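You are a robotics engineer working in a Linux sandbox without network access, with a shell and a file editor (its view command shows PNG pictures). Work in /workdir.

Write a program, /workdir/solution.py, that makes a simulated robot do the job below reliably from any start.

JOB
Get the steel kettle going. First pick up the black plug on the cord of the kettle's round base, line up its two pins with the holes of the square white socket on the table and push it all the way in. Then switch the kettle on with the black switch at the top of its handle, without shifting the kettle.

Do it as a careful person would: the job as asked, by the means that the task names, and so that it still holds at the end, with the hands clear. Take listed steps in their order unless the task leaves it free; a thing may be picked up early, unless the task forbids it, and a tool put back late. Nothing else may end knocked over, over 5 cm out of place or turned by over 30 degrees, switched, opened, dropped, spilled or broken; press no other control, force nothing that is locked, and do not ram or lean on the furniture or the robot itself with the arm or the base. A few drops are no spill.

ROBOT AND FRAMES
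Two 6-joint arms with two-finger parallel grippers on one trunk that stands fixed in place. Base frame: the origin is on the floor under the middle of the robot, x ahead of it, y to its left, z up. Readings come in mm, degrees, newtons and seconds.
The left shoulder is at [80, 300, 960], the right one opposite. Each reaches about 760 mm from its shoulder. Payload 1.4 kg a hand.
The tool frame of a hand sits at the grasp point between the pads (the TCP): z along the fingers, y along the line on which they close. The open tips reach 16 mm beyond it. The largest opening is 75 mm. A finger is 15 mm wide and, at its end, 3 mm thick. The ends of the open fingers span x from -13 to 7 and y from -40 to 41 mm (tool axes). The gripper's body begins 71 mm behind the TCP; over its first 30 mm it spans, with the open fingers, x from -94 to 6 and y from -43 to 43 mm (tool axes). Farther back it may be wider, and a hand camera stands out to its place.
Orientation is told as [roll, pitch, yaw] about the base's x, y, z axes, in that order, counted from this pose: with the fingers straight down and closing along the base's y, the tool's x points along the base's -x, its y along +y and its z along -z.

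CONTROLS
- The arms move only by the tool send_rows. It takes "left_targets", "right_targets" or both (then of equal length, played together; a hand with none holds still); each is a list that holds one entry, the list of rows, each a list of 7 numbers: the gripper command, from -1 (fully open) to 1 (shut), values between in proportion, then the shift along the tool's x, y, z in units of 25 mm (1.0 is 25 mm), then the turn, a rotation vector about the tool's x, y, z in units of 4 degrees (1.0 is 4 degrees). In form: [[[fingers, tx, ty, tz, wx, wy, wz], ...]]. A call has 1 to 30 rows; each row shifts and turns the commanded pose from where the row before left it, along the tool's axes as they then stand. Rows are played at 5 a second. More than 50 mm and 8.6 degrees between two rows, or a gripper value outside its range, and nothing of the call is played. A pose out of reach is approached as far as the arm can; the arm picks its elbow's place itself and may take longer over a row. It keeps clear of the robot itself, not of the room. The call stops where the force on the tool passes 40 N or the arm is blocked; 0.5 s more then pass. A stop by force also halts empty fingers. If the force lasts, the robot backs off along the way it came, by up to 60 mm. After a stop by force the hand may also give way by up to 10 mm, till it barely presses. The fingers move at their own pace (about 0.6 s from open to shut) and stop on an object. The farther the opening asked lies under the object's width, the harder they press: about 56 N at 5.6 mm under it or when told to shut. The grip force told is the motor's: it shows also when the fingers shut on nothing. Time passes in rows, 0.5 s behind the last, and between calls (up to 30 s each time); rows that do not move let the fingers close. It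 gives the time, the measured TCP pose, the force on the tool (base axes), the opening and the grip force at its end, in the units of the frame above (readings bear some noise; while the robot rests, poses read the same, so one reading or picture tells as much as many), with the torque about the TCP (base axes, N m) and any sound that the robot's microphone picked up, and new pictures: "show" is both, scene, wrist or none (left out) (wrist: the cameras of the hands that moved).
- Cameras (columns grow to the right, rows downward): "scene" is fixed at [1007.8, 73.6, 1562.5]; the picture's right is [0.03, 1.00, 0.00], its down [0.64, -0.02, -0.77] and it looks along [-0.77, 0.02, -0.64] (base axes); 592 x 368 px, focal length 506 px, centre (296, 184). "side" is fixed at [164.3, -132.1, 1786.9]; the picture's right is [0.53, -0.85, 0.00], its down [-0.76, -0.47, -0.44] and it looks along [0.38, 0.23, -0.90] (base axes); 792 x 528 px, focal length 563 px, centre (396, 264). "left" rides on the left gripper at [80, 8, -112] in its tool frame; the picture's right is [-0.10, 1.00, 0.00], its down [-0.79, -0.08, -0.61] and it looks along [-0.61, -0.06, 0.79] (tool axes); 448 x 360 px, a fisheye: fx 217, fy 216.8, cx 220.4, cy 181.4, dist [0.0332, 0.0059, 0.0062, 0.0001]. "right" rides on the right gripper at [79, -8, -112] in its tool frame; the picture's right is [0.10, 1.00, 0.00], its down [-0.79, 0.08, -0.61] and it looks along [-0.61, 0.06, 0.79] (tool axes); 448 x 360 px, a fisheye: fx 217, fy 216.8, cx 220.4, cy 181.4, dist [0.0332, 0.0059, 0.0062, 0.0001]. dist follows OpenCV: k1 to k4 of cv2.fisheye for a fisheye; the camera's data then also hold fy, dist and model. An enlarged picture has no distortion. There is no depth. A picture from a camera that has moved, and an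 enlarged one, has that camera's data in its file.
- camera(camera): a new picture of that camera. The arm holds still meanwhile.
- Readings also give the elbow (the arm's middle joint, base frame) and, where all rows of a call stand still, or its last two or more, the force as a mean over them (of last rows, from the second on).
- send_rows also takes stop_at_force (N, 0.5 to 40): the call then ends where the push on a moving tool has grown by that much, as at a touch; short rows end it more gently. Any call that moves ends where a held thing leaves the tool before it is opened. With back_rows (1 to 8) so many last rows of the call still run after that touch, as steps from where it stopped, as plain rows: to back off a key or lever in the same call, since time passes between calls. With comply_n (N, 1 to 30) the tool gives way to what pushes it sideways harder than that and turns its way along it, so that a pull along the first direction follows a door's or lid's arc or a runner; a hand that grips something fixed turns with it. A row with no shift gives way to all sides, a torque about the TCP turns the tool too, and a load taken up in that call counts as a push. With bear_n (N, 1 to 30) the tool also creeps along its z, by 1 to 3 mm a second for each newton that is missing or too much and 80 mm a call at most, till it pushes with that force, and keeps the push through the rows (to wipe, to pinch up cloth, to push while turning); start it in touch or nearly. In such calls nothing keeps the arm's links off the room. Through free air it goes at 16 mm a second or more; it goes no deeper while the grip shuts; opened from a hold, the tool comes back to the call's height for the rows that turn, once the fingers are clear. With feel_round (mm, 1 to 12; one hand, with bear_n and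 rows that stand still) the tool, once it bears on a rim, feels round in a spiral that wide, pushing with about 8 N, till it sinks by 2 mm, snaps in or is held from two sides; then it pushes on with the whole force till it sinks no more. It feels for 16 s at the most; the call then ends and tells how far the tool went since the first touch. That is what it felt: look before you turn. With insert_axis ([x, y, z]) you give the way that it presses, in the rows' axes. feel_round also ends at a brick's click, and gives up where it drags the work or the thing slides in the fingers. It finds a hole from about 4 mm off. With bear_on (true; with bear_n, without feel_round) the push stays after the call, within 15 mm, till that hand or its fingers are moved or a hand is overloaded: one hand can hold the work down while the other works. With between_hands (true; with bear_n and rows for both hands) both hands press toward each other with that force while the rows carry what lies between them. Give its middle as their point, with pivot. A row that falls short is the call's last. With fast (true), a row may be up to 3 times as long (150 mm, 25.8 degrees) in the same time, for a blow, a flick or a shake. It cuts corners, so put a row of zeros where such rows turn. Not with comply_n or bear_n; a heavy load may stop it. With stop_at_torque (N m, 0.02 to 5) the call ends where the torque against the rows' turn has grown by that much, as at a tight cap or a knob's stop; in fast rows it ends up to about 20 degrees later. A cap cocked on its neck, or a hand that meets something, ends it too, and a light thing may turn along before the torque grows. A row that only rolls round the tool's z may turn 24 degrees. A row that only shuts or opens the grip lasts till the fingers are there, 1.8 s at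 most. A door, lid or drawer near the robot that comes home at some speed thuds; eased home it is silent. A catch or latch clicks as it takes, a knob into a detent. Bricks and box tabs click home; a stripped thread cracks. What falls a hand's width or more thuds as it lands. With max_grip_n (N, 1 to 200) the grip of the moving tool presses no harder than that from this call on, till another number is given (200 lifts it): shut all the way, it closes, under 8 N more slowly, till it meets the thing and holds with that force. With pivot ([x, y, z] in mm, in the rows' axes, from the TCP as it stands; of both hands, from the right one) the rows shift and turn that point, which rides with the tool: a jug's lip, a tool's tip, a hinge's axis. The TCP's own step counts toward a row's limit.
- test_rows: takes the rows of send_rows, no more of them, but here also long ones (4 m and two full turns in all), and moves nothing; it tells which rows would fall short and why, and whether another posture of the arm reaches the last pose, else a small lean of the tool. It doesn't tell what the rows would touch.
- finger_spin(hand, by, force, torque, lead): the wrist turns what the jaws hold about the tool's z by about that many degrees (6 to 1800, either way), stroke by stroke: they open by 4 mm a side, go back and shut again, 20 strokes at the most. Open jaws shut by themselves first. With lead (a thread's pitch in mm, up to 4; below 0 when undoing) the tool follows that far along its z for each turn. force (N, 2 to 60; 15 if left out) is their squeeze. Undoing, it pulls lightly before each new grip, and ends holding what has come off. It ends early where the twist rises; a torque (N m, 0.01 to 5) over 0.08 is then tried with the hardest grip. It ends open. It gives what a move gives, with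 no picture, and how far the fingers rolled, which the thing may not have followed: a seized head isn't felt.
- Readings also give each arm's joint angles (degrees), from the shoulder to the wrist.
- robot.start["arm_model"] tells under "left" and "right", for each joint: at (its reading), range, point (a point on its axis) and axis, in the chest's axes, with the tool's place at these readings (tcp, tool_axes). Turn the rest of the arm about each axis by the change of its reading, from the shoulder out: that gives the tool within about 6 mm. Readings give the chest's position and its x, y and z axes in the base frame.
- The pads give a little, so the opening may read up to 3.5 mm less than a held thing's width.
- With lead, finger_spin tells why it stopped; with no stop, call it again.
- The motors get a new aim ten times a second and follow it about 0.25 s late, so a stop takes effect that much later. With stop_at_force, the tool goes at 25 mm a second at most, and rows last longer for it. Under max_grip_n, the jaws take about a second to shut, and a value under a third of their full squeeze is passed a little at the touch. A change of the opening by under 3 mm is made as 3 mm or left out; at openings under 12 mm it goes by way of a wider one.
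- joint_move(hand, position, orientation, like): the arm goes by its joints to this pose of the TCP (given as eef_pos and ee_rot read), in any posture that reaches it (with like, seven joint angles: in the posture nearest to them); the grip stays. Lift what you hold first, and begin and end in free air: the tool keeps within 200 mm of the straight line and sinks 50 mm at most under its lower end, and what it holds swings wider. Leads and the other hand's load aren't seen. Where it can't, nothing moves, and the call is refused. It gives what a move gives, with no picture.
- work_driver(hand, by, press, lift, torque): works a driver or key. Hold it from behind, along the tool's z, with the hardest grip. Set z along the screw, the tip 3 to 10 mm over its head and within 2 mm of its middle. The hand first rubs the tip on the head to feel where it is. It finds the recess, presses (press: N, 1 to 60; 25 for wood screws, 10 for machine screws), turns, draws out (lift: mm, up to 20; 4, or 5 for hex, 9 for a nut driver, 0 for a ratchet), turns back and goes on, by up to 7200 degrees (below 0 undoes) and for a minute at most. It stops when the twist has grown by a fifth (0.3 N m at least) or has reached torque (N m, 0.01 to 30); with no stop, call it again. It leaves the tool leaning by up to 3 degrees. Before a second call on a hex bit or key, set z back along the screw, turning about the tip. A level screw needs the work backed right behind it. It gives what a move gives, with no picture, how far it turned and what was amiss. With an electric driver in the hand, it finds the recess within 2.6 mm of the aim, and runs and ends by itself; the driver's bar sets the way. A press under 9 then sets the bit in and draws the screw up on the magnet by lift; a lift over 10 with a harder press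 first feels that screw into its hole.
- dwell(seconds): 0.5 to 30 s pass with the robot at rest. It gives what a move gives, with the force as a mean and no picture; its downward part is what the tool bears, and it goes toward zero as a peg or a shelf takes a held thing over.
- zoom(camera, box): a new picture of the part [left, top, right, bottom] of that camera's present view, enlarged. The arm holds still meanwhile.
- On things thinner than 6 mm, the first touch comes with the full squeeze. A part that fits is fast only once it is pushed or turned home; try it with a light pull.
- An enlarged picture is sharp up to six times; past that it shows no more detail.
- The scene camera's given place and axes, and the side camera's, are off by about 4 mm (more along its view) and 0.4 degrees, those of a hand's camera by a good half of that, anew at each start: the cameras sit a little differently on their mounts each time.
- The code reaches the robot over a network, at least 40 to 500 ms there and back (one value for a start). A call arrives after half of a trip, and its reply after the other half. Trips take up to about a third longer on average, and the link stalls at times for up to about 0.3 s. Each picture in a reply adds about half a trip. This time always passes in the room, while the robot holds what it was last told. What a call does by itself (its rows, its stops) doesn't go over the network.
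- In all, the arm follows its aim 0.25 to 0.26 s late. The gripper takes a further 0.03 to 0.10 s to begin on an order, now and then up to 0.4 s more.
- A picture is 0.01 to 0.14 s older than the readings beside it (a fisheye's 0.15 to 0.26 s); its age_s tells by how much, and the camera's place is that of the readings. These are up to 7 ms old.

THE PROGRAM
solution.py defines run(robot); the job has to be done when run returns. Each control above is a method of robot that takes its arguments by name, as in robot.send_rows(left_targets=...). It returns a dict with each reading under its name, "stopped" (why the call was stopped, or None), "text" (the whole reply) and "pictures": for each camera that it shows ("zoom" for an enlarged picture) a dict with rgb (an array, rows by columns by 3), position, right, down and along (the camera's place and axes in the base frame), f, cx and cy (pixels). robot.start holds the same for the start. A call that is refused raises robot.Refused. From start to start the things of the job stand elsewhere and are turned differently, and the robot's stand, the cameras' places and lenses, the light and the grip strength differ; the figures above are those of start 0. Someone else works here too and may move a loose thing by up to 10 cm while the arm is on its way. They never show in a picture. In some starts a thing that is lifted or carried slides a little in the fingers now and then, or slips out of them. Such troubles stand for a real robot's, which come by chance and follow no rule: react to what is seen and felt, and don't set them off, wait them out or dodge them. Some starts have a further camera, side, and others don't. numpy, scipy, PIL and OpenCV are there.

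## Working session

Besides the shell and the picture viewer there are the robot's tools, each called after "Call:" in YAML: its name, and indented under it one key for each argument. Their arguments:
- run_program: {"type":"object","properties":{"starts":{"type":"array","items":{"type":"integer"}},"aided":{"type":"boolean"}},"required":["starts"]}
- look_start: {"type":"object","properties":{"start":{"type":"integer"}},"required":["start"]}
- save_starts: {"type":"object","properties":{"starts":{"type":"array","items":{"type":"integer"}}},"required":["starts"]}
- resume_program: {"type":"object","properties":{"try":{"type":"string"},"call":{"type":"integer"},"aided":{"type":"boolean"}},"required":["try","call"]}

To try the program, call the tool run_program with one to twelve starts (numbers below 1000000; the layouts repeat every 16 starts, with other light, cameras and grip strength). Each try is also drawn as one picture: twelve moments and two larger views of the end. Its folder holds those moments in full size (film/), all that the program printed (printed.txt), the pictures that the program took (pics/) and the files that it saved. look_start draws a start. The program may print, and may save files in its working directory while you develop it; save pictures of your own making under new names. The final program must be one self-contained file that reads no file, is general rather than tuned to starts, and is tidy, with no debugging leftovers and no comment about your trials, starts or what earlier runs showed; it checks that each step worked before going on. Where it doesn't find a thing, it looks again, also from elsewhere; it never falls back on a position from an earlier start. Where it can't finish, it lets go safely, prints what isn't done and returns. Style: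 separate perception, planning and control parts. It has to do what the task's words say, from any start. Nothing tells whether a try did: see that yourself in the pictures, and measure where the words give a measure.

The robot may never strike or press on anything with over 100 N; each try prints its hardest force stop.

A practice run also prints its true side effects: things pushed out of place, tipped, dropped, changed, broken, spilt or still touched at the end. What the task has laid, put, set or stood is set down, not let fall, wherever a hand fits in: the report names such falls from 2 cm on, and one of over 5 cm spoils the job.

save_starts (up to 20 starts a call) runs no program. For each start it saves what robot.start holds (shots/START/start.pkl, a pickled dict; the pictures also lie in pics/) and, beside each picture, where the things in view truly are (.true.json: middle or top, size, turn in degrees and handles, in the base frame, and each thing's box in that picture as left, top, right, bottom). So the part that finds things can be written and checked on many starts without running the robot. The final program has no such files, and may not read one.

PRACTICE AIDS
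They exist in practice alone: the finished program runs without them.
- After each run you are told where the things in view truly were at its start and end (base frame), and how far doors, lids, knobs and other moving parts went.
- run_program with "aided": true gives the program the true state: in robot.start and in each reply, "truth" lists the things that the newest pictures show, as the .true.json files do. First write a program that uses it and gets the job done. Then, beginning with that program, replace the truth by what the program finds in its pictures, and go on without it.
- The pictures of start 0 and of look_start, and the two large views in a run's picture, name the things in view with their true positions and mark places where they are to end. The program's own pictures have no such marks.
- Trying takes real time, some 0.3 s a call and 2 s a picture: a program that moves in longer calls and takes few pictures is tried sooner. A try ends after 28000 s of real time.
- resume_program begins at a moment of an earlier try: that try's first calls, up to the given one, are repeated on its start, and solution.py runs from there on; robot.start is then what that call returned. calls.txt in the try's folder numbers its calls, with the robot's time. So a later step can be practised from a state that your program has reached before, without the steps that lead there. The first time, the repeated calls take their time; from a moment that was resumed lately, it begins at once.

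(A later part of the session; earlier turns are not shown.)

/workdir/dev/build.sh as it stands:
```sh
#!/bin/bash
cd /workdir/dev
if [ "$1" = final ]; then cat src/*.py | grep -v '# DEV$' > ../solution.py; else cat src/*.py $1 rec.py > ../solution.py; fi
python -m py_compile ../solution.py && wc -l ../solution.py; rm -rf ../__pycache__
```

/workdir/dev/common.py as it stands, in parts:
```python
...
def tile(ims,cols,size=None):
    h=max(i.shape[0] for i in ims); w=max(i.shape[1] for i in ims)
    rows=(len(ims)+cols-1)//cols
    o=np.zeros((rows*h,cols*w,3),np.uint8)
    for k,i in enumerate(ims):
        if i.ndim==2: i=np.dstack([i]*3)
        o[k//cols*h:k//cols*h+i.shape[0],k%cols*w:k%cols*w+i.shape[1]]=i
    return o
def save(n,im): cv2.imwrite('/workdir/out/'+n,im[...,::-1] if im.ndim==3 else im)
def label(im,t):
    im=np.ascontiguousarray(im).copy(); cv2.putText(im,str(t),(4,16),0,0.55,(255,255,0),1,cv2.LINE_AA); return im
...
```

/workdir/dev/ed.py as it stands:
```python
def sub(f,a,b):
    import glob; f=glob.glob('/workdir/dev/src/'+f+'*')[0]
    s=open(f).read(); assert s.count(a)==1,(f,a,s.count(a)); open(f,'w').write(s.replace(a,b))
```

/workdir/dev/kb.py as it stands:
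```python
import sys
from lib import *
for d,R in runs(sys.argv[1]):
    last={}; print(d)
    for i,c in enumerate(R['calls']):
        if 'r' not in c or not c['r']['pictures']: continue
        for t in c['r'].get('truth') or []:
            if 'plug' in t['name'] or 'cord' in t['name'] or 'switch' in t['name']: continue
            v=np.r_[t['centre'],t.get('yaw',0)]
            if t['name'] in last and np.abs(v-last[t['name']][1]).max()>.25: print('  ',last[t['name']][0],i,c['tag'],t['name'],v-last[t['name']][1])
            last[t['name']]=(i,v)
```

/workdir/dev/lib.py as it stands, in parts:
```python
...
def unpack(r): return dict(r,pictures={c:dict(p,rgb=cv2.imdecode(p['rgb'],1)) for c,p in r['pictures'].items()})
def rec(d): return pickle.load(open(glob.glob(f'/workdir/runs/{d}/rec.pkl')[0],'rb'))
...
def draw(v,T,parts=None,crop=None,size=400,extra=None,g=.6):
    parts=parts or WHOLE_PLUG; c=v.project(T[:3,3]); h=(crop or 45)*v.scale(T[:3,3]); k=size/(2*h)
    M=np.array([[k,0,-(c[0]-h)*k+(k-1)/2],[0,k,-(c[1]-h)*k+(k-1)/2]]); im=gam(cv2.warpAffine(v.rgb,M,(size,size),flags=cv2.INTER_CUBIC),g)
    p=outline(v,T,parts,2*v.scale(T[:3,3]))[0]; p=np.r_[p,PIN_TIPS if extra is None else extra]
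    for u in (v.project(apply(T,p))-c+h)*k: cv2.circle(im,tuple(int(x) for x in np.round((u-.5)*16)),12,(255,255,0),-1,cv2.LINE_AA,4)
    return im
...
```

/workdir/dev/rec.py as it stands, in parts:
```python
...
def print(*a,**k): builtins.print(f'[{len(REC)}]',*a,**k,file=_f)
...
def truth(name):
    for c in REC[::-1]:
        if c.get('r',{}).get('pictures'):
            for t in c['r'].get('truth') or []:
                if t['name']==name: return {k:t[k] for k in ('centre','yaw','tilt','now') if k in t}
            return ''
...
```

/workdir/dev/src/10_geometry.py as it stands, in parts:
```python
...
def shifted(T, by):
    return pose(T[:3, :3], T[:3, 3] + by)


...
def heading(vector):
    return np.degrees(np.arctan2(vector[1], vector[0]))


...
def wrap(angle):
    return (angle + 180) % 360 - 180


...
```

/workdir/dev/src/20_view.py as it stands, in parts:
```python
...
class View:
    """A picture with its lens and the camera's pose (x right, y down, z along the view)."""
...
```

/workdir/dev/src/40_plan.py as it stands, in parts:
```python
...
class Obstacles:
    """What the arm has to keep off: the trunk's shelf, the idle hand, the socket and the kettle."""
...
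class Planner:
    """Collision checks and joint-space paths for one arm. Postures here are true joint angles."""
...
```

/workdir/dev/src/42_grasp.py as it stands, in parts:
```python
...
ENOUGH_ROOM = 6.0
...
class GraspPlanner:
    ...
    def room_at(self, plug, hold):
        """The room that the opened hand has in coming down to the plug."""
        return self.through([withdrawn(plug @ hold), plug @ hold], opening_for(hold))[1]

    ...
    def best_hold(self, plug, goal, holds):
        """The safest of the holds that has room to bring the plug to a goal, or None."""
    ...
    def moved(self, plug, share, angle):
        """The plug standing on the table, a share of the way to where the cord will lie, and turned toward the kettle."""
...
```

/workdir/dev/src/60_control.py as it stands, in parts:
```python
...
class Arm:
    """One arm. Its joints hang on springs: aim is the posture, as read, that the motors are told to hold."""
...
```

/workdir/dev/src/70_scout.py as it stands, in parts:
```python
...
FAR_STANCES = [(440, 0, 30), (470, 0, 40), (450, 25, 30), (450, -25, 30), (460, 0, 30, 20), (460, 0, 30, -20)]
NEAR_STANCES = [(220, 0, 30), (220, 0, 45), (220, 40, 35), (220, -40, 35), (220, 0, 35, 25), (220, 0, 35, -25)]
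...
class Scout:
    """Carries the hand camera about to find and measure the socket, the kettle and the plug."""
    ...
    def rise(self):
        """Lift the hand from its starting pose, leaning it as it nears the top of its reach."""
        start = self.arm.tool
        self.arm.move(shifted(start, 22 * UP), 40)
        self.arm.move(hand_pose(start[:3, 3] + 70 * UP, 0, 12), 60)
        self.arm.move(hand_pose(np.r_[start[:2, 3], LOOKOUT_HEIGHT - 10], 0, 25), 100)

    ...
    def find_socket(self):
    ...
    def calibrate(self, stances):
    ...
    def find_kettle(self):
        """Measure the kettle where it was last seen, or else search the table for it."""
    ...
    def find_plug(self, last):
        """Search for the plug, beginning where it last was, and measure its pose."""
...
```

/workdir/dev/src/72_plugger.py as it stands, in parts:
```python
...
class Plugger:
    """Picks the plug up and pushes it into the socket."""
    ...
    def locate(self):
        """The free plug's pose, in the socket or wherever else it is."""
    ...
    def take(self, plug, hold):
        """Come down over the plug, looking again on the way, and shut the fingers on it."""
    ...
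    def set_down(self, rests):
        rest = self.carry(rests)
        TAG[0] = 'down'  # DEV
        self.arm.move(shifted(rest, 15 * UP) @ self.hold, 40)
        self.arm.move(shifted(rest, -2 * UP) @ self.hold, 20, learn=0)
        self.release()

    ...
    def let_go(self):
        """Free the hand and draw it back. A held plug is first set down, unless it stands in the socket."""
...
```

Call:
run_program:
  starts: [197,206,198,195]
  aided: true

```text
start 197: the program ran to its end; ended at 681 s after 383 calls; force stops 0; side effects: none; picture: runs/018_start197/film.png
truly, at the start (base frame, mm): kettle base plug middle [391.0, 183.0, 741.0], turned 101.0 degrees; socket middle [537.0, -42.0, 746.0], turned -135.0 degrees; kettle switch middle [578.0, 270.0, 922.0], turned to -0.0 degrees (shut 0.0, open 12.0); teaspoon middle [324.0, 284.0, 727.0], turned -129.0 degrees; sponge middle [272.0, 159.0, 736.0]; kettle lid middle [511.0, 338.0, 923.0], turned to -0.0 degrees (shut 0.0, open 85.0); steel kettle middle [524.0, 324.0, 831.0], turned -45.0 degrees; kettle base middle [509.0, 339.0, 733.0], turned -135.0 degrees; kettle base cord middle [483.0, 181.0, 734.0]; small purple bottle cap middle [569.0, 506.0, 786.0], turned -135.0 degrees; small purple bottle middle [569.0, 506.0, 755.0], turned -135.0 degrees; small blue stapler arm middle [704.0, 273.0, 741.0], turned to -0.0 degrees (shut 0.0, open 13.0); small blue stapler middle [704.0, 272.0, 730.0], turned -100.0 degrees; sugar box lid middle [668.0, 81.0, 786.0], turned -127.0 degrees; sugar box middle [668.0, 81.0, 754.0], turned -127.0 degrees
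truly, at the end (base frame, mm): kettle base plug middle [537.0, -43.0, 760.0], turned -135.0 degrees; socket middle [537.0, -42.0, 746.0], turned -135.0 degrees; kettle switch middle [578.0, 270.0, 922.0], turned to -0.0 degrees (shut 0.0, open 12.0); kettle lid middle [511.0, 339.0, 923.0], turned to -0.0 degrees (shut 0.0, open 85.0); steel kettle middle [524.0, 324.0, 831.0], turned -45.0 degrees; kettle base middle [509.0, 340.0, 733.0], turned -135.0 degrees; small purple bottle cap middle [569.0, 506.0, 786.0], turned -135.0 degrees; teaspoon middle [324.0, 284.0, 727.0], turned -129.0 degrees; small purple bottle middle [569.0, 506.0, 755.0], turned -135.0 degrees; kettle base cord middle [510.0, 117.0, 738.0]; small blue stapler arm middle [704.0, 273.0, 741.0], turned to -0.0 degrees (shut 0.0, open 13.0); sugar box lid middle [668.0, 81.0, 786.0], turned -127.0 degrees; small blue stapler middle [704.0, 272.0, 730.0], turned -100.0 degrees; sponge middle [272.0, 159.0, 736.0]
truly, parts that move: kettle switch turns from 0 (shut) to 12 (open) degrees: -0 at the start, -0 to -0 on the way, -0 at the end; kettle lid turns from 0 (shut) to 85 (open) degrees: -0 at the start, -0 to -0 on the way, -0 at the end; small blue stapler arm turns from 0 (shut) to 13 (open) degrees: -0 at the start, -0 to -0 on the way, -0 at the end

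start 206: the program ran to its end; ended at 298 s after 191 calls; force stops 0; side effects: none; picture: runs/018_start206/film.png
truly, at the start (base frame, mm): kettle base plug middle [394.0, 184.0, 741.0], turned 70.0 degrees; socket middle [502.0, -7.0, 746.0], turned -135.0 degrees; kettle switch middle [543.0, 305.0, 922.0], turned to -0.0 degrees (shut 0.0, open 12.0); teaspoon middle [288.0, 320.0, 727.0], turned -129.0 degrees; kettle lid middle [476.0, 374.0, 923.0], turned to -0.0 degrees (shut 0.0, open 85.0); sponge middle [237.0, 194.0, 736.0]; steel kettle middle [489.0, 359.0, 831.0], turned -45.0 degrees; kettle base middle [474.0, 375.0, 733.0], turned -135.0 degrees; kettle base cord middle [464.0, 192.0, 733.0]; small purple bottle cap middle [534.0, 541.0, 786.0], turned -135.0 degrees; small purple bottle middle [534.0, 541.0, 755.0], turned -135.0 degrees; sugar box lid middle [633.0, 117.0, 786.0], turned -127.0 degrees; small blue stapler arm middle [668.0, 308.0, 741.0], turned to -0.0 degrees (shut 0.0, open 13.0); small blue stapler middle [668.0, 308.0, 730.0], turned -100.0 degrees; sugar box middle [633.0, 117.0, 754.0], turned -127.0 degrees
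truly, at the end (base frame, mm): kettle base plug middle [502.0, -7.0, 760.0], turned -135.0 degrees; socket middle [502.0, -7.0, 746.0], turned -135.0 degrees; kettle switch middle [542.0, 306.0, 917.0], turned to 12.0 degrees (shut 0.0, open 12.0); kettle lid middle [476.0, 373.0, 923.0], turned to -0.0 degrees (shut 0.0, open 85.0); steel kettle middle [489.0, 359.0, 831.0], turned -45.0 degrees; kettle base middle [474.0, 374.0, 733.0], turned -135.0 degrees; small purple bottle cap middle [534.0, 541.0, 786.0], turned -135.0 degrees; kettle base cord middle [451.0, 141.0, 740.0]; small blue stapler arm middle [668.0, 308.0, 741.0], turned to -0.0 degrees (shut 0.0, open 13.0); sugar box lid middle [633.0, 117.0, 786.0], turned -127.0 degrees; small purple bottle middle [534.0, 541.0, 755.0], turned -135.0 degrees; small blue stapler middle [668.0, 308.0, 730.0], turned -100.0 degrees; teaspoon middle [288.0, 320.0, 727.0], turned -129.0 degrees; sugar box middle [633.0, 117.0, 754.0], turned -127.0 degrees; black mesh pen cup middle [746.0, 230.0, 769.0], turned -135.0 degrees; small pink-lidded box lid middle [771.0, 403.0, 761.0], turned -163.0 degrees
truly, parts that move: kettle switch turns from 0 (shut) to 12 (open) degrees: -0 at the start, -0 to 12 on the way, 12 at the end; kettle lid turns from 0 (shut) to 85 (open) degrees: -0 at the start, -0 to -0 on the way, -0 at the end; small blue stapler arm turns from 0 (shut) to 13 (open) degrees: -0 at the start, -0 to -0 on the way, -0 at the end

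start 198: the program ran to its end; ended at 213 s after 148 calls; force stops 0; side effects: none; picture: runs/018_start198/film.png
truly, at the start (base frame, mm): kettle base plug middle [425.0, -21.0, 741.0], turned 83.0 degrees; socket middle [502.0, -78.0, 746.0], turned -135.0 degrees; kettle switch middle [543.0, 235.0, 922.0], turned to -0.0 degrees (shut 0.0, open 12.0); kettle lid middle [476.0, 303.0, 923.0], turned to -0.0 degrees (shut 0.0, open 85.0); teaspoon middle [288.0, 249.0, 727.0], turned -129.0 degrees; steel kettle middle [489.0, 289.0, 831.0], turned -45.0 degrees; kettle base middle [474.0, 304.0, 733.0], turned -135.0 degrees; sponge middle [237.0, 124.0, 736.0]; small purple bottle cap middle [534.0, 470.0, 786.0], turned -135.0 degrees; kettle base cord middle [475.0, 98.0, 731.0]; small purple bottle middle [534.0, 470.0, 755.0], turned -135.0 degrees; small blue stapler arm middle [668.0, 237.0, 741.0], turned to -0.0 degrees (shut 0.0, open 13.0); small blue stapler middle [668.0, 237.0, 730.0], turned -100.0 degrees; sugar box lid middle [633.0, 46.0, 786.0], turned -127.0 degrees; sugar box middle [633.0, 46.0, 754.0], turned -127.0 degrees
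truly, at the end (base frame, mm): kettle base plug middle [502.0, -78.0, 760.0], turned -135.0 degrees; socket middle [502.0, -78.0, 746.0], turned -135.0 degrees; kettle switch middle [542.0, 236.0, 917.0], turned to 12.0 degrees (shut 0.0, open 12.0); kettle lid middle [476.0, 303.0, 923.0], turned to -0.0 degrees (shut 0.0, open 85.0); steel kettle middle [489.0, 289.0, 831.0], turned -45.0 degrees; kettle base middle [474.0, 304.0, 733.0], turned -135.0 degrees; small purple bottle cap middle [534.0, 470.0, 786.0], turned -135.0 degrees; small blue stapler arm middle [668.0, 237.0, 741.0], turned to -0.0 degrees (shut 0.0, open 13.0); kettle base cord middle [451.0, 72.0, 738.0]; small purple bottle middle [534.0, 470.0, 755.0], turned -135.0 degrees; sugar box lid middle [633.0, 46.0, 786.0], turned -127.0 degrees; small blue stapler middle [668.0, 237.0, 730.0], turned -100.0 degrees; teaspoon middle [288.0, 249.0, 727.0], turned -129.0 degrees; sugar box middle [633.0, 46.0, 754.0], turned -127.0 degrees; black mesh pen cup middle [746.0, 159.0, 769.0], turned -135.0 degrees; sponge middle [237.0, 124.0, 736.0]
truly, parts that move: kettle switch turns from 0 (shut) to 12 (open) degrees: -0 at the start, -0 to 12 on the way, 12 at the end; kettle lid turns from 0 (shut) to 85 (open) degrees: -0 at the start, -0 to -0 on the way, -0 at the end; small blue stapler arm turns from 0 (shut) to 13 (open) degrees: -0 at the start, -0 to -0 on the way, -0 at the end

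start 195: the program ran to its end; ended at 176 s after 114 calls; force stops 0; side effects: none; picture: runs/018_start195/film.png
truly, at the start (base frame, mm): kettle base plug middle [282.0, 186.0, 741.0], turned 64.0 degrees; socket middle [431.0, -7.0, 746.0], turned -135.0 degrees; kettle switch middle [472.0, 305.0, 922.0], turned to -0.0 degrees (shut 0.0, open 12.0); kettle lid middle [405.0, 374.0, 923.0], turned to -0.0 degrees (shut 0.0, open 85.0); steel kettle middle [418.0, 359.0, 831.0], turned -45.0 degrees; small blue stapler arm middle [598.0, 308.0, 741.0], turned to -0.0 degrees (shut 0.0, open 13.0); small blue stapler middle [598.0, 308.0, 730.0], turned -100.0 degrees; kettle base middle [403.0, 375.0, 733.0], turned -135.0 degrees; sugar box lid middle [562.0, 117.0, 786.0], turned -127.0 degrees; kettle base cord middle [368.0, 184.0, 735.0]; black mesh pen cup middle [675.0, 230.0, 769.0], turned -135.0 degrees; sugar box middle [562.0, 117.0, 754.0], turned -127.0 degrees; small purple bottle cap middle [463.0, 541.0, 786.0], turned -135.0 degrees; small pink-lidded box lid middle [700.0, 403.0, 761.0], turned -163.0 degrees; small pink-lidded box middle [700.0, 403.0, 741.0], turned -163.0 degrees; small purple bottle middle [463.0, 541.0, 755.0], turned -135.0 degrees
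truly, at the end (base frame, mm): kettle base plug middle [431.0, -7.0, 760.0], turned -135.0 degrees; socket middle [431.0, -7.0, 746.0], turned -135.0 degrees; kettle switch middle [472.0, 306.0, 917.0], turned to 12.0 degrees (shut 0.0, open 12.0); kettle lid middle [405.0, 373.0, 923.0], turned to -0.0 degrees (shut 0.0, open 85.0); steel kettle middle [418.0, 359.0, 831.0], turned -45.0 degrees; kettle base middle [403.0, 374.0, 733.0], turned -135.0 degrees; small purple bottle cap middle [463.0, 541.0, 786.0], turned -135.0 degrees; small blue stapler arm middle [598.0, 308.0, 741.0], turned to -0.0 degrees (shut 0.0, open 13.0); kettle base cord middle [379.0, 140.0, 739.0]; sugar box lid middle [562.0, 117.0, 786.0], turned -127.0 degrees; small purple bottle middle [463.0, 541.0, 755.0], turned -135.0 degrees; small blue stapler middle [598.0, 308.0, 730.0], turned -100.0 degrees; teaspoon middle [218.0, 320.0, 727.0], turned -129.0 degrees; sugar box middle [562.0, 117.0, 754.0], turned -127.0 degrees; black mesh pen cup middle [675.0, 230.0, 769.0], turned -135.0 degrees; small pink-lidded box lid middle [700.0, 403.0, 761.0], turned -163.0 degrees
truly, parts that move: kettle switch turns from 0 (shut) to 12 (open) degrees: -0 at the start, -0 to 12 on the way, 12 at the end; kettle lid turns from 0 (shut) to 85 (open) degrees: -0 at the start, -0 to -0 on the way, -0 at the end; small blue stapler arm turns from 0 (shut) to 13 (open) degrees: -0 at the start, -0 to -0 on the way, -0 at the end
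```

```bash
cd /workdir/dev; python sm.py '018_*' | cut -c1-1500; python kb.py '018_*'
```

```text
018_start195 | cal 4 | cal 7 | cand T v0.94 v0.92 | grasp yaw -90 lean 21 tilt 1 cord -26 | held 39.4 [0.2 0.3 0.9 -0.4 -0.8 2.7] | carried 135 lean 21 pad [-18. 0.7 -0.5] 39.4 | pecks 1 | push 20 snap sight [0.6 0.3 -18.3] [0.1 -0.5 0.1] | inspect 0.95 [0.1 -0. 0.5] | press 5 | [114]The plug is in and the kettle's lamp is lit. | cpu 11.929158739
018_start197 | cal 7 | cal 10 | cand T v0.88 v0.93 | rest 0.0 50 | grasp yaw -180 lean 24 tilt 3 cord 13 | held 35.2 [-0.1 0.2 0.5 -0.4 0.4 0.2] | carried 63 lean 24 pad [-0.2 -0.6 -1.1] 35.2 | cand T v0.87 v0.93 | rest 0.0 60 | grasp yaw -180 lean 24 tilt 2 cord 14 | held 35.2 [-0.1 -0.6 1.1 0.4 0.7 -0.1] | carried 74 lean 25 pad [0.6 -0.2 -1.7] 35.2 | cand T v0.89 v0.91 | rest 0.0 80 | grasp yaw -180 lean 9 tilt 1 cord 15 | held 35.2 [0.1 -0.2 -1.4 -0.3 0.1 0.3] | carried 95 lean 9 pad [0.2 -0.4 0.3] 35.2 | cand T v0.88 v0.9 | rest 0.0 30 | grasp yaw -180 lean 24 tilt 3 cord 29 | held 35.6 [-0.1 0.3 2.2 0.8 1.9 -0.3] | carried 59 lean 24 pad [0. 0.5 -1.9] 35.6 | cand T v0.87 v0.91 | rest 0.0 50 | grasp yaw -180 lean 24 tilt 4 cord 28 | held 35.2 [-0.4 1.4 -0.2 0.6 0. -0.2] | carried 78 lean 25 pad [-0.1 -1.6 0. ] 35.2 | cand T v0.88 v0.89 | rest 0.0 50 | grasp yaw -180 lean 24 tilt 3 cord 29 | held 35.4 [-0.1 -0.9 0.9 -0.1 1. 0.1] | carried 79 lean 24 pad [0.2 0.6 -0.9] 35.4 | cand T v0.89 v0.9 | rest 0.0 80 | grasp yaw 132 lean 24 tilt 3 cord 25 | held 52.8 [-1.3 -0.9 1.3 0.3 -0.3 -0.4] | carried 105 lean 24 pad [1.1 1. -1.9] 52.8 | cand T v0.89 v0.88 | grasp yaw 48 lean 33 tilt 4 cord 34 | held 52.8 [0.4 0.3 -0.2 0.3 -0.6 -0.2] | carried 136 lean 34 pad [0.3 -0.3 0. ] 52.8 | pecks 3 | push 20 snap sight [1.5 -1. -18.2] [0.4 -0.6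 0.9] | inspect 0.91 [-0. -0. 0.2] | [342]Trying again: there is no way to the switch. | [354]Trying again: there is no way to the switch. | [366]
018_start198 | cal 4 | cal 7 | cand T v0.94 v0.92 | grasp yaw 48 lean 30 tilt 3 cord -7 | held 53.0 [1.1 -0.4 1.8 -0.7 -0.5 0.4] | carried 135 lean 32 pad [-1.4 0.5 -1.8] 52.7 | pecks 1 | push 12  sight [0.9 -0.5 -12.7] [-0. -0.6 0.7] | [65]Trying again: the socket isn't where it should be. | inspect 0.93 [0.3 0.1 5.1] | grasp yaw 0 lean 24 tilt 1 cord 135 | held 35.4 [0.6 -0.8 -1.6 0.1 -0.4 -0.1] | push 20 snap sight [0.3 0.5 -19.5] [0.2 -0.3 -0.2] | inspect 0.94 [0. -0. -0.1] | press 9 | [148]The plug is in and the kettle's lamp is lit. | cpu 16.465657306
018_start206 | cal 5 | cal 8 | cand T v0.92 v0.87 | grasp yaw 132 lean -15 tilt 1 cord -20 | [49]Trying again: the plug isn't where it should be. | [51]While setting the plug down: the plug isn't where it should be. | cand T v0.9 v0.85 | grasp yaw 132 lean -18 tilt 1 cord -25 | [83]Trying again: the plug isn't where it should be. | cand T v0.87 v0.89 | grasp yaw -48 lean 24 tilt 2 cord -54 | held 52.9 [1.5 0.5 0.5 -0.5 -1.8 -0.7] | carried 135 lean 24 pad [-2. -1.2 -0.2] 52.9 | pecks 2 | push 24 snap sight [0.2 -0.1 -18.9] [0.3 0.1 -0.7] | inspect 0.92 [0.1 0.1 0.3] | press 11 | [191]The plug is in and the kettle's lamp is lit. | cpu 27.201000791
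018_start195
   46 51 carry kettle base [ 0. -1.  0.  0.]
   53 56 peck kettle lid [ 0. -1.  0.  0.]
018_start197
   88 91 carry kettle lid [0. 1. 0. 0.]
   91 104 tile kettle base [0. 1. 0. 0.]
018_start198
018_start206
   120 123 peck kettle base [ 0. -1.  0.  0.]
   120 123 peck kettle lid [ 0. -1.  0.  0.]
```

```bash
cd /workdir/dev; for r in 013_start85 014_start5 013_start142 013_start67 012_start38; do echo $r; python - <<EOF
from lib import *
R=rec('$r'); last=None
for i,c in enumerate(R['calls']):
    for t in (c.get('r',{}).get('truth') or []) if c.get('r',{}).get('pictures') else []:
        if t['name']=='kettle base plug':
            v=np.r_[t['centre'],wrap(t['yaw']-90),t.get('tilt',0)]
            if last is None or np.abs(v-last).max()>15: print('  ',i,c['tag'],v)
            last=v
EOF
done; awk '/^\[(4[0-9]|5[01]|7[5-9]|8[0-3])\]/' ../runs/018_start206/log.txt | cut -c1-190; awk '/^\[(5[89]|6[0-5])\]/' ../runs/018_start198/log.txt | grep -v refit | cut -c1-150; cat > t.py <<'EOF'
from lib import *
ims=[]
R=rec('018_start206')
for i,tag,T,sc,cam in R['extra']['fits']:
    if 41<=i<=51 or 76<=i<=83:
        v=View(unpack(R['calls'][i]['r'])['pictures']['zoom']); v.pose=cam; ims.append(label(draw(v,cam@T,size=250,crop=60),f'{i} {tag} {sc:.2f}'))
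R=rec('018_start198')
for i in (62,64): ims.append(label(cv2.resize(View(unpack(R['calls'][i]['r'])['pictures']['zoom']).rgb,(250,250),interpolation=cv2.INTER_AREA),str(i)))
save('a.png',tile(ims,6))
EOF
python t.py
```

```text
013_start85
   4 survey [391. 183. 741.  11.   2.]
014_start5
   4 survey [391. 183. 741.  11.   2.]
   68 plug [482.  78. 741.  79.   3.]
   84 carry [535. -34. 796. 135.   3.]
013_start142
   4 survey [394. 184. 741. -20.   1.]
013_start67
   4 survey [282. 186. 741. -26.   1.]
012_start38
   4 survey [425. -21. 741.  -7.   2.]
[40]    lid 0.31 [477.86 374.14 722.62] [ 91.79 266.31]
[40]    mark [547.71 303.11 931.  ] 0.4727006012113395
[40] grasp yaw 132 lean -15 tilt 1 cord -20
[43]    refit 0.93 [396.15 182.74 753.21] [ 0.31 -2.66 69.35] [-1.4  2.4  1.8 -0.7 -2.1 -0.6] {'centre': [394.0, 184.0, 741.0], 'yaw': 70.0, 'tilt': 1}
[45]    refit 0.94 [396.16 182.55 752.67] [-1.06 -2.36 69.68] [-0.2 -0.1 -0.5 -1.4  0.3  0.3] {'centre': [394.0, 184.0, 741.0], 'yaw': 70.0, 'tilt': 1}
[47]    refit 0.89 [397.67 182.34 753.19] [ 5.44 -0.61 70.62] [ 0.4 -1.5  0.5  6.5  1.8  0.9] {'centre': [395.0, 183.0, 741.0], 'yaw': 71.0, 'tilt': 3}
[49]    refit 0.37 [399.1  183.62 758.14] [ 8.68 -3.82 77.68] [ 1.7 -0.5  5.   3.5 -2.3  7.4] {'centre': [388.0, 201.0, 742.0], 'yaw': 29.0, 'tilt': 2}
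[49] Trying again: the plug isn't where it should be.
[51]    refit 0.39 [394.4  177.88 812.61] [ 14.61 -15.27  68.67] [ -3.4   0.4  -0.6  14.1 -15.4  -0.1] {'centre': [385.0, 195.0, 798.0], 'yaw': 30.0, 'tilt': 2}
[51] While setting the plug down: the plug isn't where it should be.
[75]    refit 0.93 [373.19 191.13 751.63] [ 2.94  4.24 64.04] [-2.1  2.4  2.1  3.9  4.7 -0.7] {'centre': [372.0, 193.0, 741.0], 'yaw': 65.0, 'tilt': 1}
[77]    refit 0.92 [373.83 193.47 754.03] [ 3.    0.65 63.75] [ 2.2  0.6  2.5  0.1 -3.6 -0.1] {'centre': [372.0, 193.0, 741.0], 'yaw': 65.0, 'tilt': 1}
[79]    refit 0.95 [375.22 192.29 752.43] [ 4.65  6.98 66.47] [-0.4 -1.9 -1.5  1.5  6.5  2.3] {'centre': [372.0, 194.0, 742.0], 'yaw': 66.0, 'tilt': 6}
[81]    refit 0.91 [375.3  193.66 753.49] [11.99  8.47 64.89] [ 1.2  0.6  1.2  7.6  1.3 -1.8] {'centre': [371.0, 195.0, 742.0], 'yaw': 66.0, 'tilt': 12}
[83]    refit 0.36 [374.38 195.53 749.93] [11.68  7.42 66.44] [ 1.8  0.9 -3.6 -0.5 -0.7  1.7] {'centre': [361.0, 224.0, 743.0], 'yaw': 20.0, 'tilt': 14}
[83] Trying again: the plug isn't where it should be.
[58] peck
[59]    socket share 9 0.73 [-0.04 -0.04  0.89 -0.28 -0.01 -0.  ]
[59]    sight [ 0.4 -0.2 -5.5] [-0.4 -0.2  0.5] F [ 6. -7.  0.]
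[60] push 6 
[61]    socket share 9 0.71 [-1.11  0.83 -2.24  0.18  0.16 -0.19]
[61]    sight [ 0.4  0.2 -9.3] [ 0.6 -0.2  0.2] F [-2.  3.  4.]
[62] push 9 
[63]    socket share 9 0.7 [-0.69  0.31 -1.37  0.14  0.16 -0.09]
[63]    sight [  0.9  -0.5 -12.7] [-0.  -0.6  0.7] F [-3.  4.  6.]
[64] push 12 
[65]    socket share 9 0.7 [-0.46  0.64 -0.64  0.11  0.19 -0.11]
[65] Trying again: the socket isn't where it should be.
```

View /workdir/out/a.png

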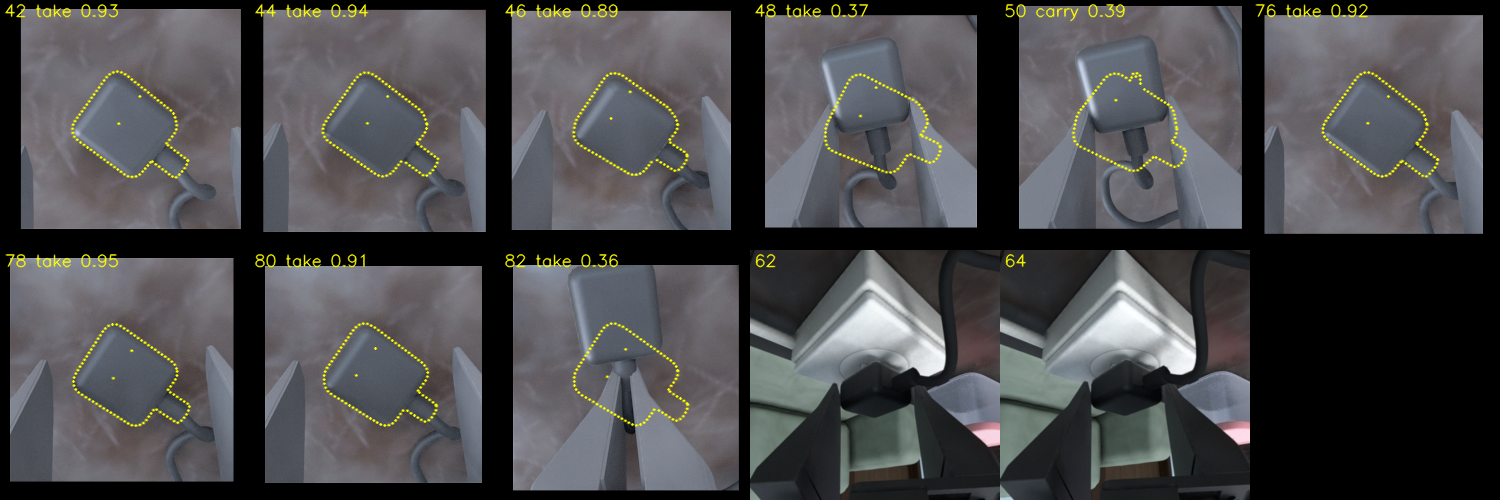

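```bash
cd /workdir/dev; cat > t.py <<'EOF'
from ed import sub
sub('42','((48, 15), (132, 15), (41, 19), (90, 25))','((48, 15), (41, 19), (55, 21), (90, 25))')
EOF
python t.py; cat > x1.py <<'EOF'

def run(robot):
    arm = Arm(robot, "left")
    scout = Scout(arm, Planner(arm.kinematics, Obstacles(robot.start["right_eef_pos"])))
    scout.rise(); scout.find_socket(); scout.calibrate(FAR_STANCES); scout.find_kettle(); scout.calibrate(NEAR_STANCES)
    P=Plugger(arm,scout); home=plug=P.locate(); G=P.grasps; t0=truth('kettle base plug')
    seating=[e for e in G.holds if G.room_at(P.seat,e[0])>ENOUGH_ROOM]
    for d,a in (((0,-50),15),((35,-45),22),((0,-85),28),((55,-70),35),((80,-100),50),((20,-130),50)):
        rest=shifted(G.moved(home,0,a),(*d,0)); hold=G.best_hold(plug,rest,G.holds)
        if hold is None: print('RESULT no hold',d); continue
        try: P.take(plug,hold); P.set_down([rest])
        except Failure as f: print('RESULT',f)
        P.let_go(); plug=scout.find_plug(P.last)
        H=G.best_hold(plug,P.seat,seating)
        print('RESULT',d,a,'->',(plug-home)[:3,3].round(),round(wrap(heading(plug[:3,1])-heading(home[:3,1]))),'roll,pitch',Rotation.from_matrix(plug[:3,:3]).as_euler('yxz',degrees=True)[:2].round(),'direct',None if H is None else (round(wrap(heading(H[:3,1])-180)),round(np.degrees(np.arcsin(-H[2,0])))))
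EOF
./build.sh x1.py
```

```text
1682 ../solution.py
```

Call:
run_program:
  starts: [213,222]
  aided: true

```text
start 213: the program ran to its end; ended at 365 s after 213 calls; force stops 0; side effects: none; picture: runs/019_start213/film.png
truly, at the start (base frame, mm): kettle base plug middle [391.0, 183.0, 741.0], turned 101.0 degrees; socket middle [537.0, -42.0, 746.0], turned -135.0 degrees; kettle switch middle [578.0, 270.0, 922.0], turned to -0.0 degrees (shut 0.0, open 12.0); teaspoon middle [324.0, 284.0, 727.0], turned -129.0 degrees; sponge middle [272.0, 159.0, 736.0]; kettle lid middle [511.0, 338.0, 923.0], turned to -0.0 degrees (shut 0.0, open 85.0); steel kettle middle [524.0, 324.0, 831.0], turned -45.0 degrees; kettle base middle [509.0, 339.0, 733.0], turned -135.0 degrees; kettle base cord middle [483.0, 181.0, 734.0]; small blue stapler arm middle [704.0, 273.0, 741.0], turned to -0.0 degrees (shut 0.0, open 13.0); small blue stapler middle [704.0, 272.0, 730.0], turned -100.0 degrees; sugar box lid middle [668.0, 81.0, 786.0], turned -127.0 degrees; sugar box middle [668.0, 81.0, 754.0], turned -127.0 degrees
truly, at the end (base frame, mm): kettle base plug middle [414.0, 60.0, 741.0], turned 155.0 degrees; socket middle [537.0, -42.0, 746.0], turned -135.0 degrees; kettle switch middle [579.0, 270.0, 922.0], turned to -0.0 degrees (shut 0.0, open 12.0); kettle base cord middle [491.0, 153.0, 734.0]; sponge middle [272.0, 159.0, 736.0]; sugar box lid middle [668.0, 81.0, 786.0], turned -127.0 degrees; teaspoon middle [324.0, 284.0, 727.0], turned -129.0 degrees; sugar box middle [668.0, 81.0, 754.0], turned -127.0 degrees; steel kettle middle [525.0, 324.0, 831.0], turned -45.0 degrees; kettle lid middle [511.0, 338.0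, 923.0], turned to -0.0 degrees (shut 0.0, open 85.0); kettle base middle [509.0, 339.0, 733.0], turned -135.0 degrees; small blue stapler arm middle [704.0, 273.0, 741.0], turned to -0.0 degrees (shut 0.0, open 13.0); small blue stapler middle [704.0, 272.0, 730.0], turned -100.0 degrees; black mesh pen cup middle [781.0, 194.0, 769.0], turned -135.0 degrees
truly, parts that move: kettle switch turns from 0 (shut) to 12 (open) degrees: -0 at the start, -0 to -0 on the way, -0 at the end; kettle lid turns from 0 (shut) to 85 (open) degrees: -0 at the start, -0 to -0 on the way, -0 at the end; small blue stapler arm turns from 0 (shut) to 13 (open) degrees: -0 at the start, -0 to -0 on the way, -0 at the end

start 222: the program ran to its end; ended at 386 s after 208 calls; force stops 0; side effects: none; picture: runs/019_start222/film.png
truly, at the start (base frame, mm): kettle base plug middle [394.0, 184.0, 741.0], turned 70.0 degrees; socket middle [502.0, -7.0, 746.0], turned -135.0 degrees; kettle switch middle [543.0, 305.0, 922.0], turned to -0.0 degrees (shut 0.0, open 12.0); teaspoon middle [288.0, 320.0, 727.0], turned -129.0 degrees; kettle lid middle [476.0, 374.0, 923.0], turned to -0.0 degrees (shut 0.0, open 85.0); sponge middle [237.0, 194.0, 736.0]; steel kettle middle [489.0, 359.0, 831.0], turned -45.0 degrees; kettle base middle [474.0, 375.0, 733.0], turned -135.0 degrees; kettle base cord middle [464.0, 192.0, 733.0]; small purple bottle cap middle [534.0, 541.0, 786.0], turned -135.0 degrees; small purple bottle middle [534.0, 541.0, 755.0], turned -135.0 degrees; sugar box lid middle [633.0, 117.0, 786.0], turned -127.0 degrees; small blue stapler arm middle [668.0, 308.0, 741.0], turned to -0.0 degrees (shut 0.0, open 13.0); small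 blue stapler middle [668.0, 308.0, 730.0], turned -100.0 degrees; sugar box middle [633.0, 117.0, 754.0], turned -127.0 degrees
truly, at the end (base frame, mm): kettle base plug middle [419.0, 62.0, 741.0], turned 134.0 degrees; socket middle [502.0, -7.0, 746.0], turned -135.0 degrees; kettle switch middle [543.0, 305.0, 922.0], turned to -0.0 degrees (shut 0.0, open 12.0); kettle base cord middle [477.0, 170.0, 733.0]; sugar box lid middle [633.0, 117.0, 786.0], turned -127.0 degrees; sugar box middle [633.0, 117.0, 754.0], turned -127.0 degrees; sponge middle [237.0, 194.0, 736.0]; teaspoon middle [288.0, 320.0, 727.0], turned -129.0 degrees; steel kettle middle [489.0, 359.0, 831.0], turned -45.0 degrees; kettle lid middle [476.0, 374.0, 923.0], turned to -0.0 degrees (shut 0.0, open 85.0); kettle base middle [474.0, 375.0, 733.0], turned -135.0 degrees; small blue stapler arm middle [668.0, 308.0, 741.0], turned to -0.0 degrees (shut 0.0, open 13.0); small blue stapler middle [668.0, 308.0, 730.0], turned -100.0 degrees; black mesh pen cup middle [746.0, 230.0, 769.0], turned -135.0 degrees
truly, parts that move: kettle switch turns from 0 (shut) to 12 (open) degrees: -0 at the start, -0 to -0 on the way, -0 at the end; kettle lid turns from 0 (shut) to 85 (open) degrees: -0 at the start, -0 to -0 on the way, -0 at the end; small blue stapler arm turns from 0 (shut) to 13 (open) degrees: -0 at the start, -0 to -0 on the way, -0 at the end
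```

```bash
cd /workdir/dev; grep -h "RESULT\|Error\|cpu" ../runs/019_*/log.txt; python kb.py '019_*'
```

```text
[56] RESULT stopped in row 7 (left hand): the held thing left the tool; the commanded pose is now the measured one
[71] RESULT (0, -50) 15 -> [-10.   2.  -0.] -2 roll,pitch [-0. -1.] direct None
[99] RESULT (35, -45) 22 -> [ 32. -43.  -1.] 25 roll,pitch [ 0. -2.] direct None
[127] RESULT (0, -85) 28 -> [  2. -83.   0.] 32 roll,pitch [-0. -0.] direct (0, 27)
[155] RESULT (55, -70) 35 -> [ 51. -74.  -1.] 42 roll,pitch [-1. -2.] direct (0, 27)
[183] RESULT (80, -100) 50 -> [  80. -101.   -0.] 62 roll,pitch [ 1. -3.] direct (0, 27)
[213] RESULT (20, -130) 50 -> [  26. -125.    0.] 54 roll,pitch [ 1. -2.] direct (0, 27)
[213] cpu 69.86049796200001
[68] RESULT (0, -50) 15 -> [  1. -49.   2.] 25 roll,pitch [ 0. -1.] direct (48, 24)
[96] RESULT (35, -45) 22 -> [ 36. -44.   4.] 31 roll,pitch [-1.  2.] direct (48, 24)
[124] RESULT (0, -85) 28 -> [  3. -82.   3.] 42 roll,pitch [1. 1.] direct (48, 24)
[152] RESULT (55, -70) 35 -> [ 55. -69.   2.] 49 roll,pitch [2. 0.] direct (48, 24)
[180] RESULT (80, -100) 50 -> [ 80. -98.   4.] 71 roll,pitch [ 0. -0.] direct (0, 24)
[208] RESULT (20, -130) 50 -> [  25. -122.    2.] 64 roll,pitch [0. 0.] direct (0, 24)
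[208] cpu 59.930769213999994
019_start213
   137 150 tile steel kettle [1. 0. 0. 0.]
019_start222
```

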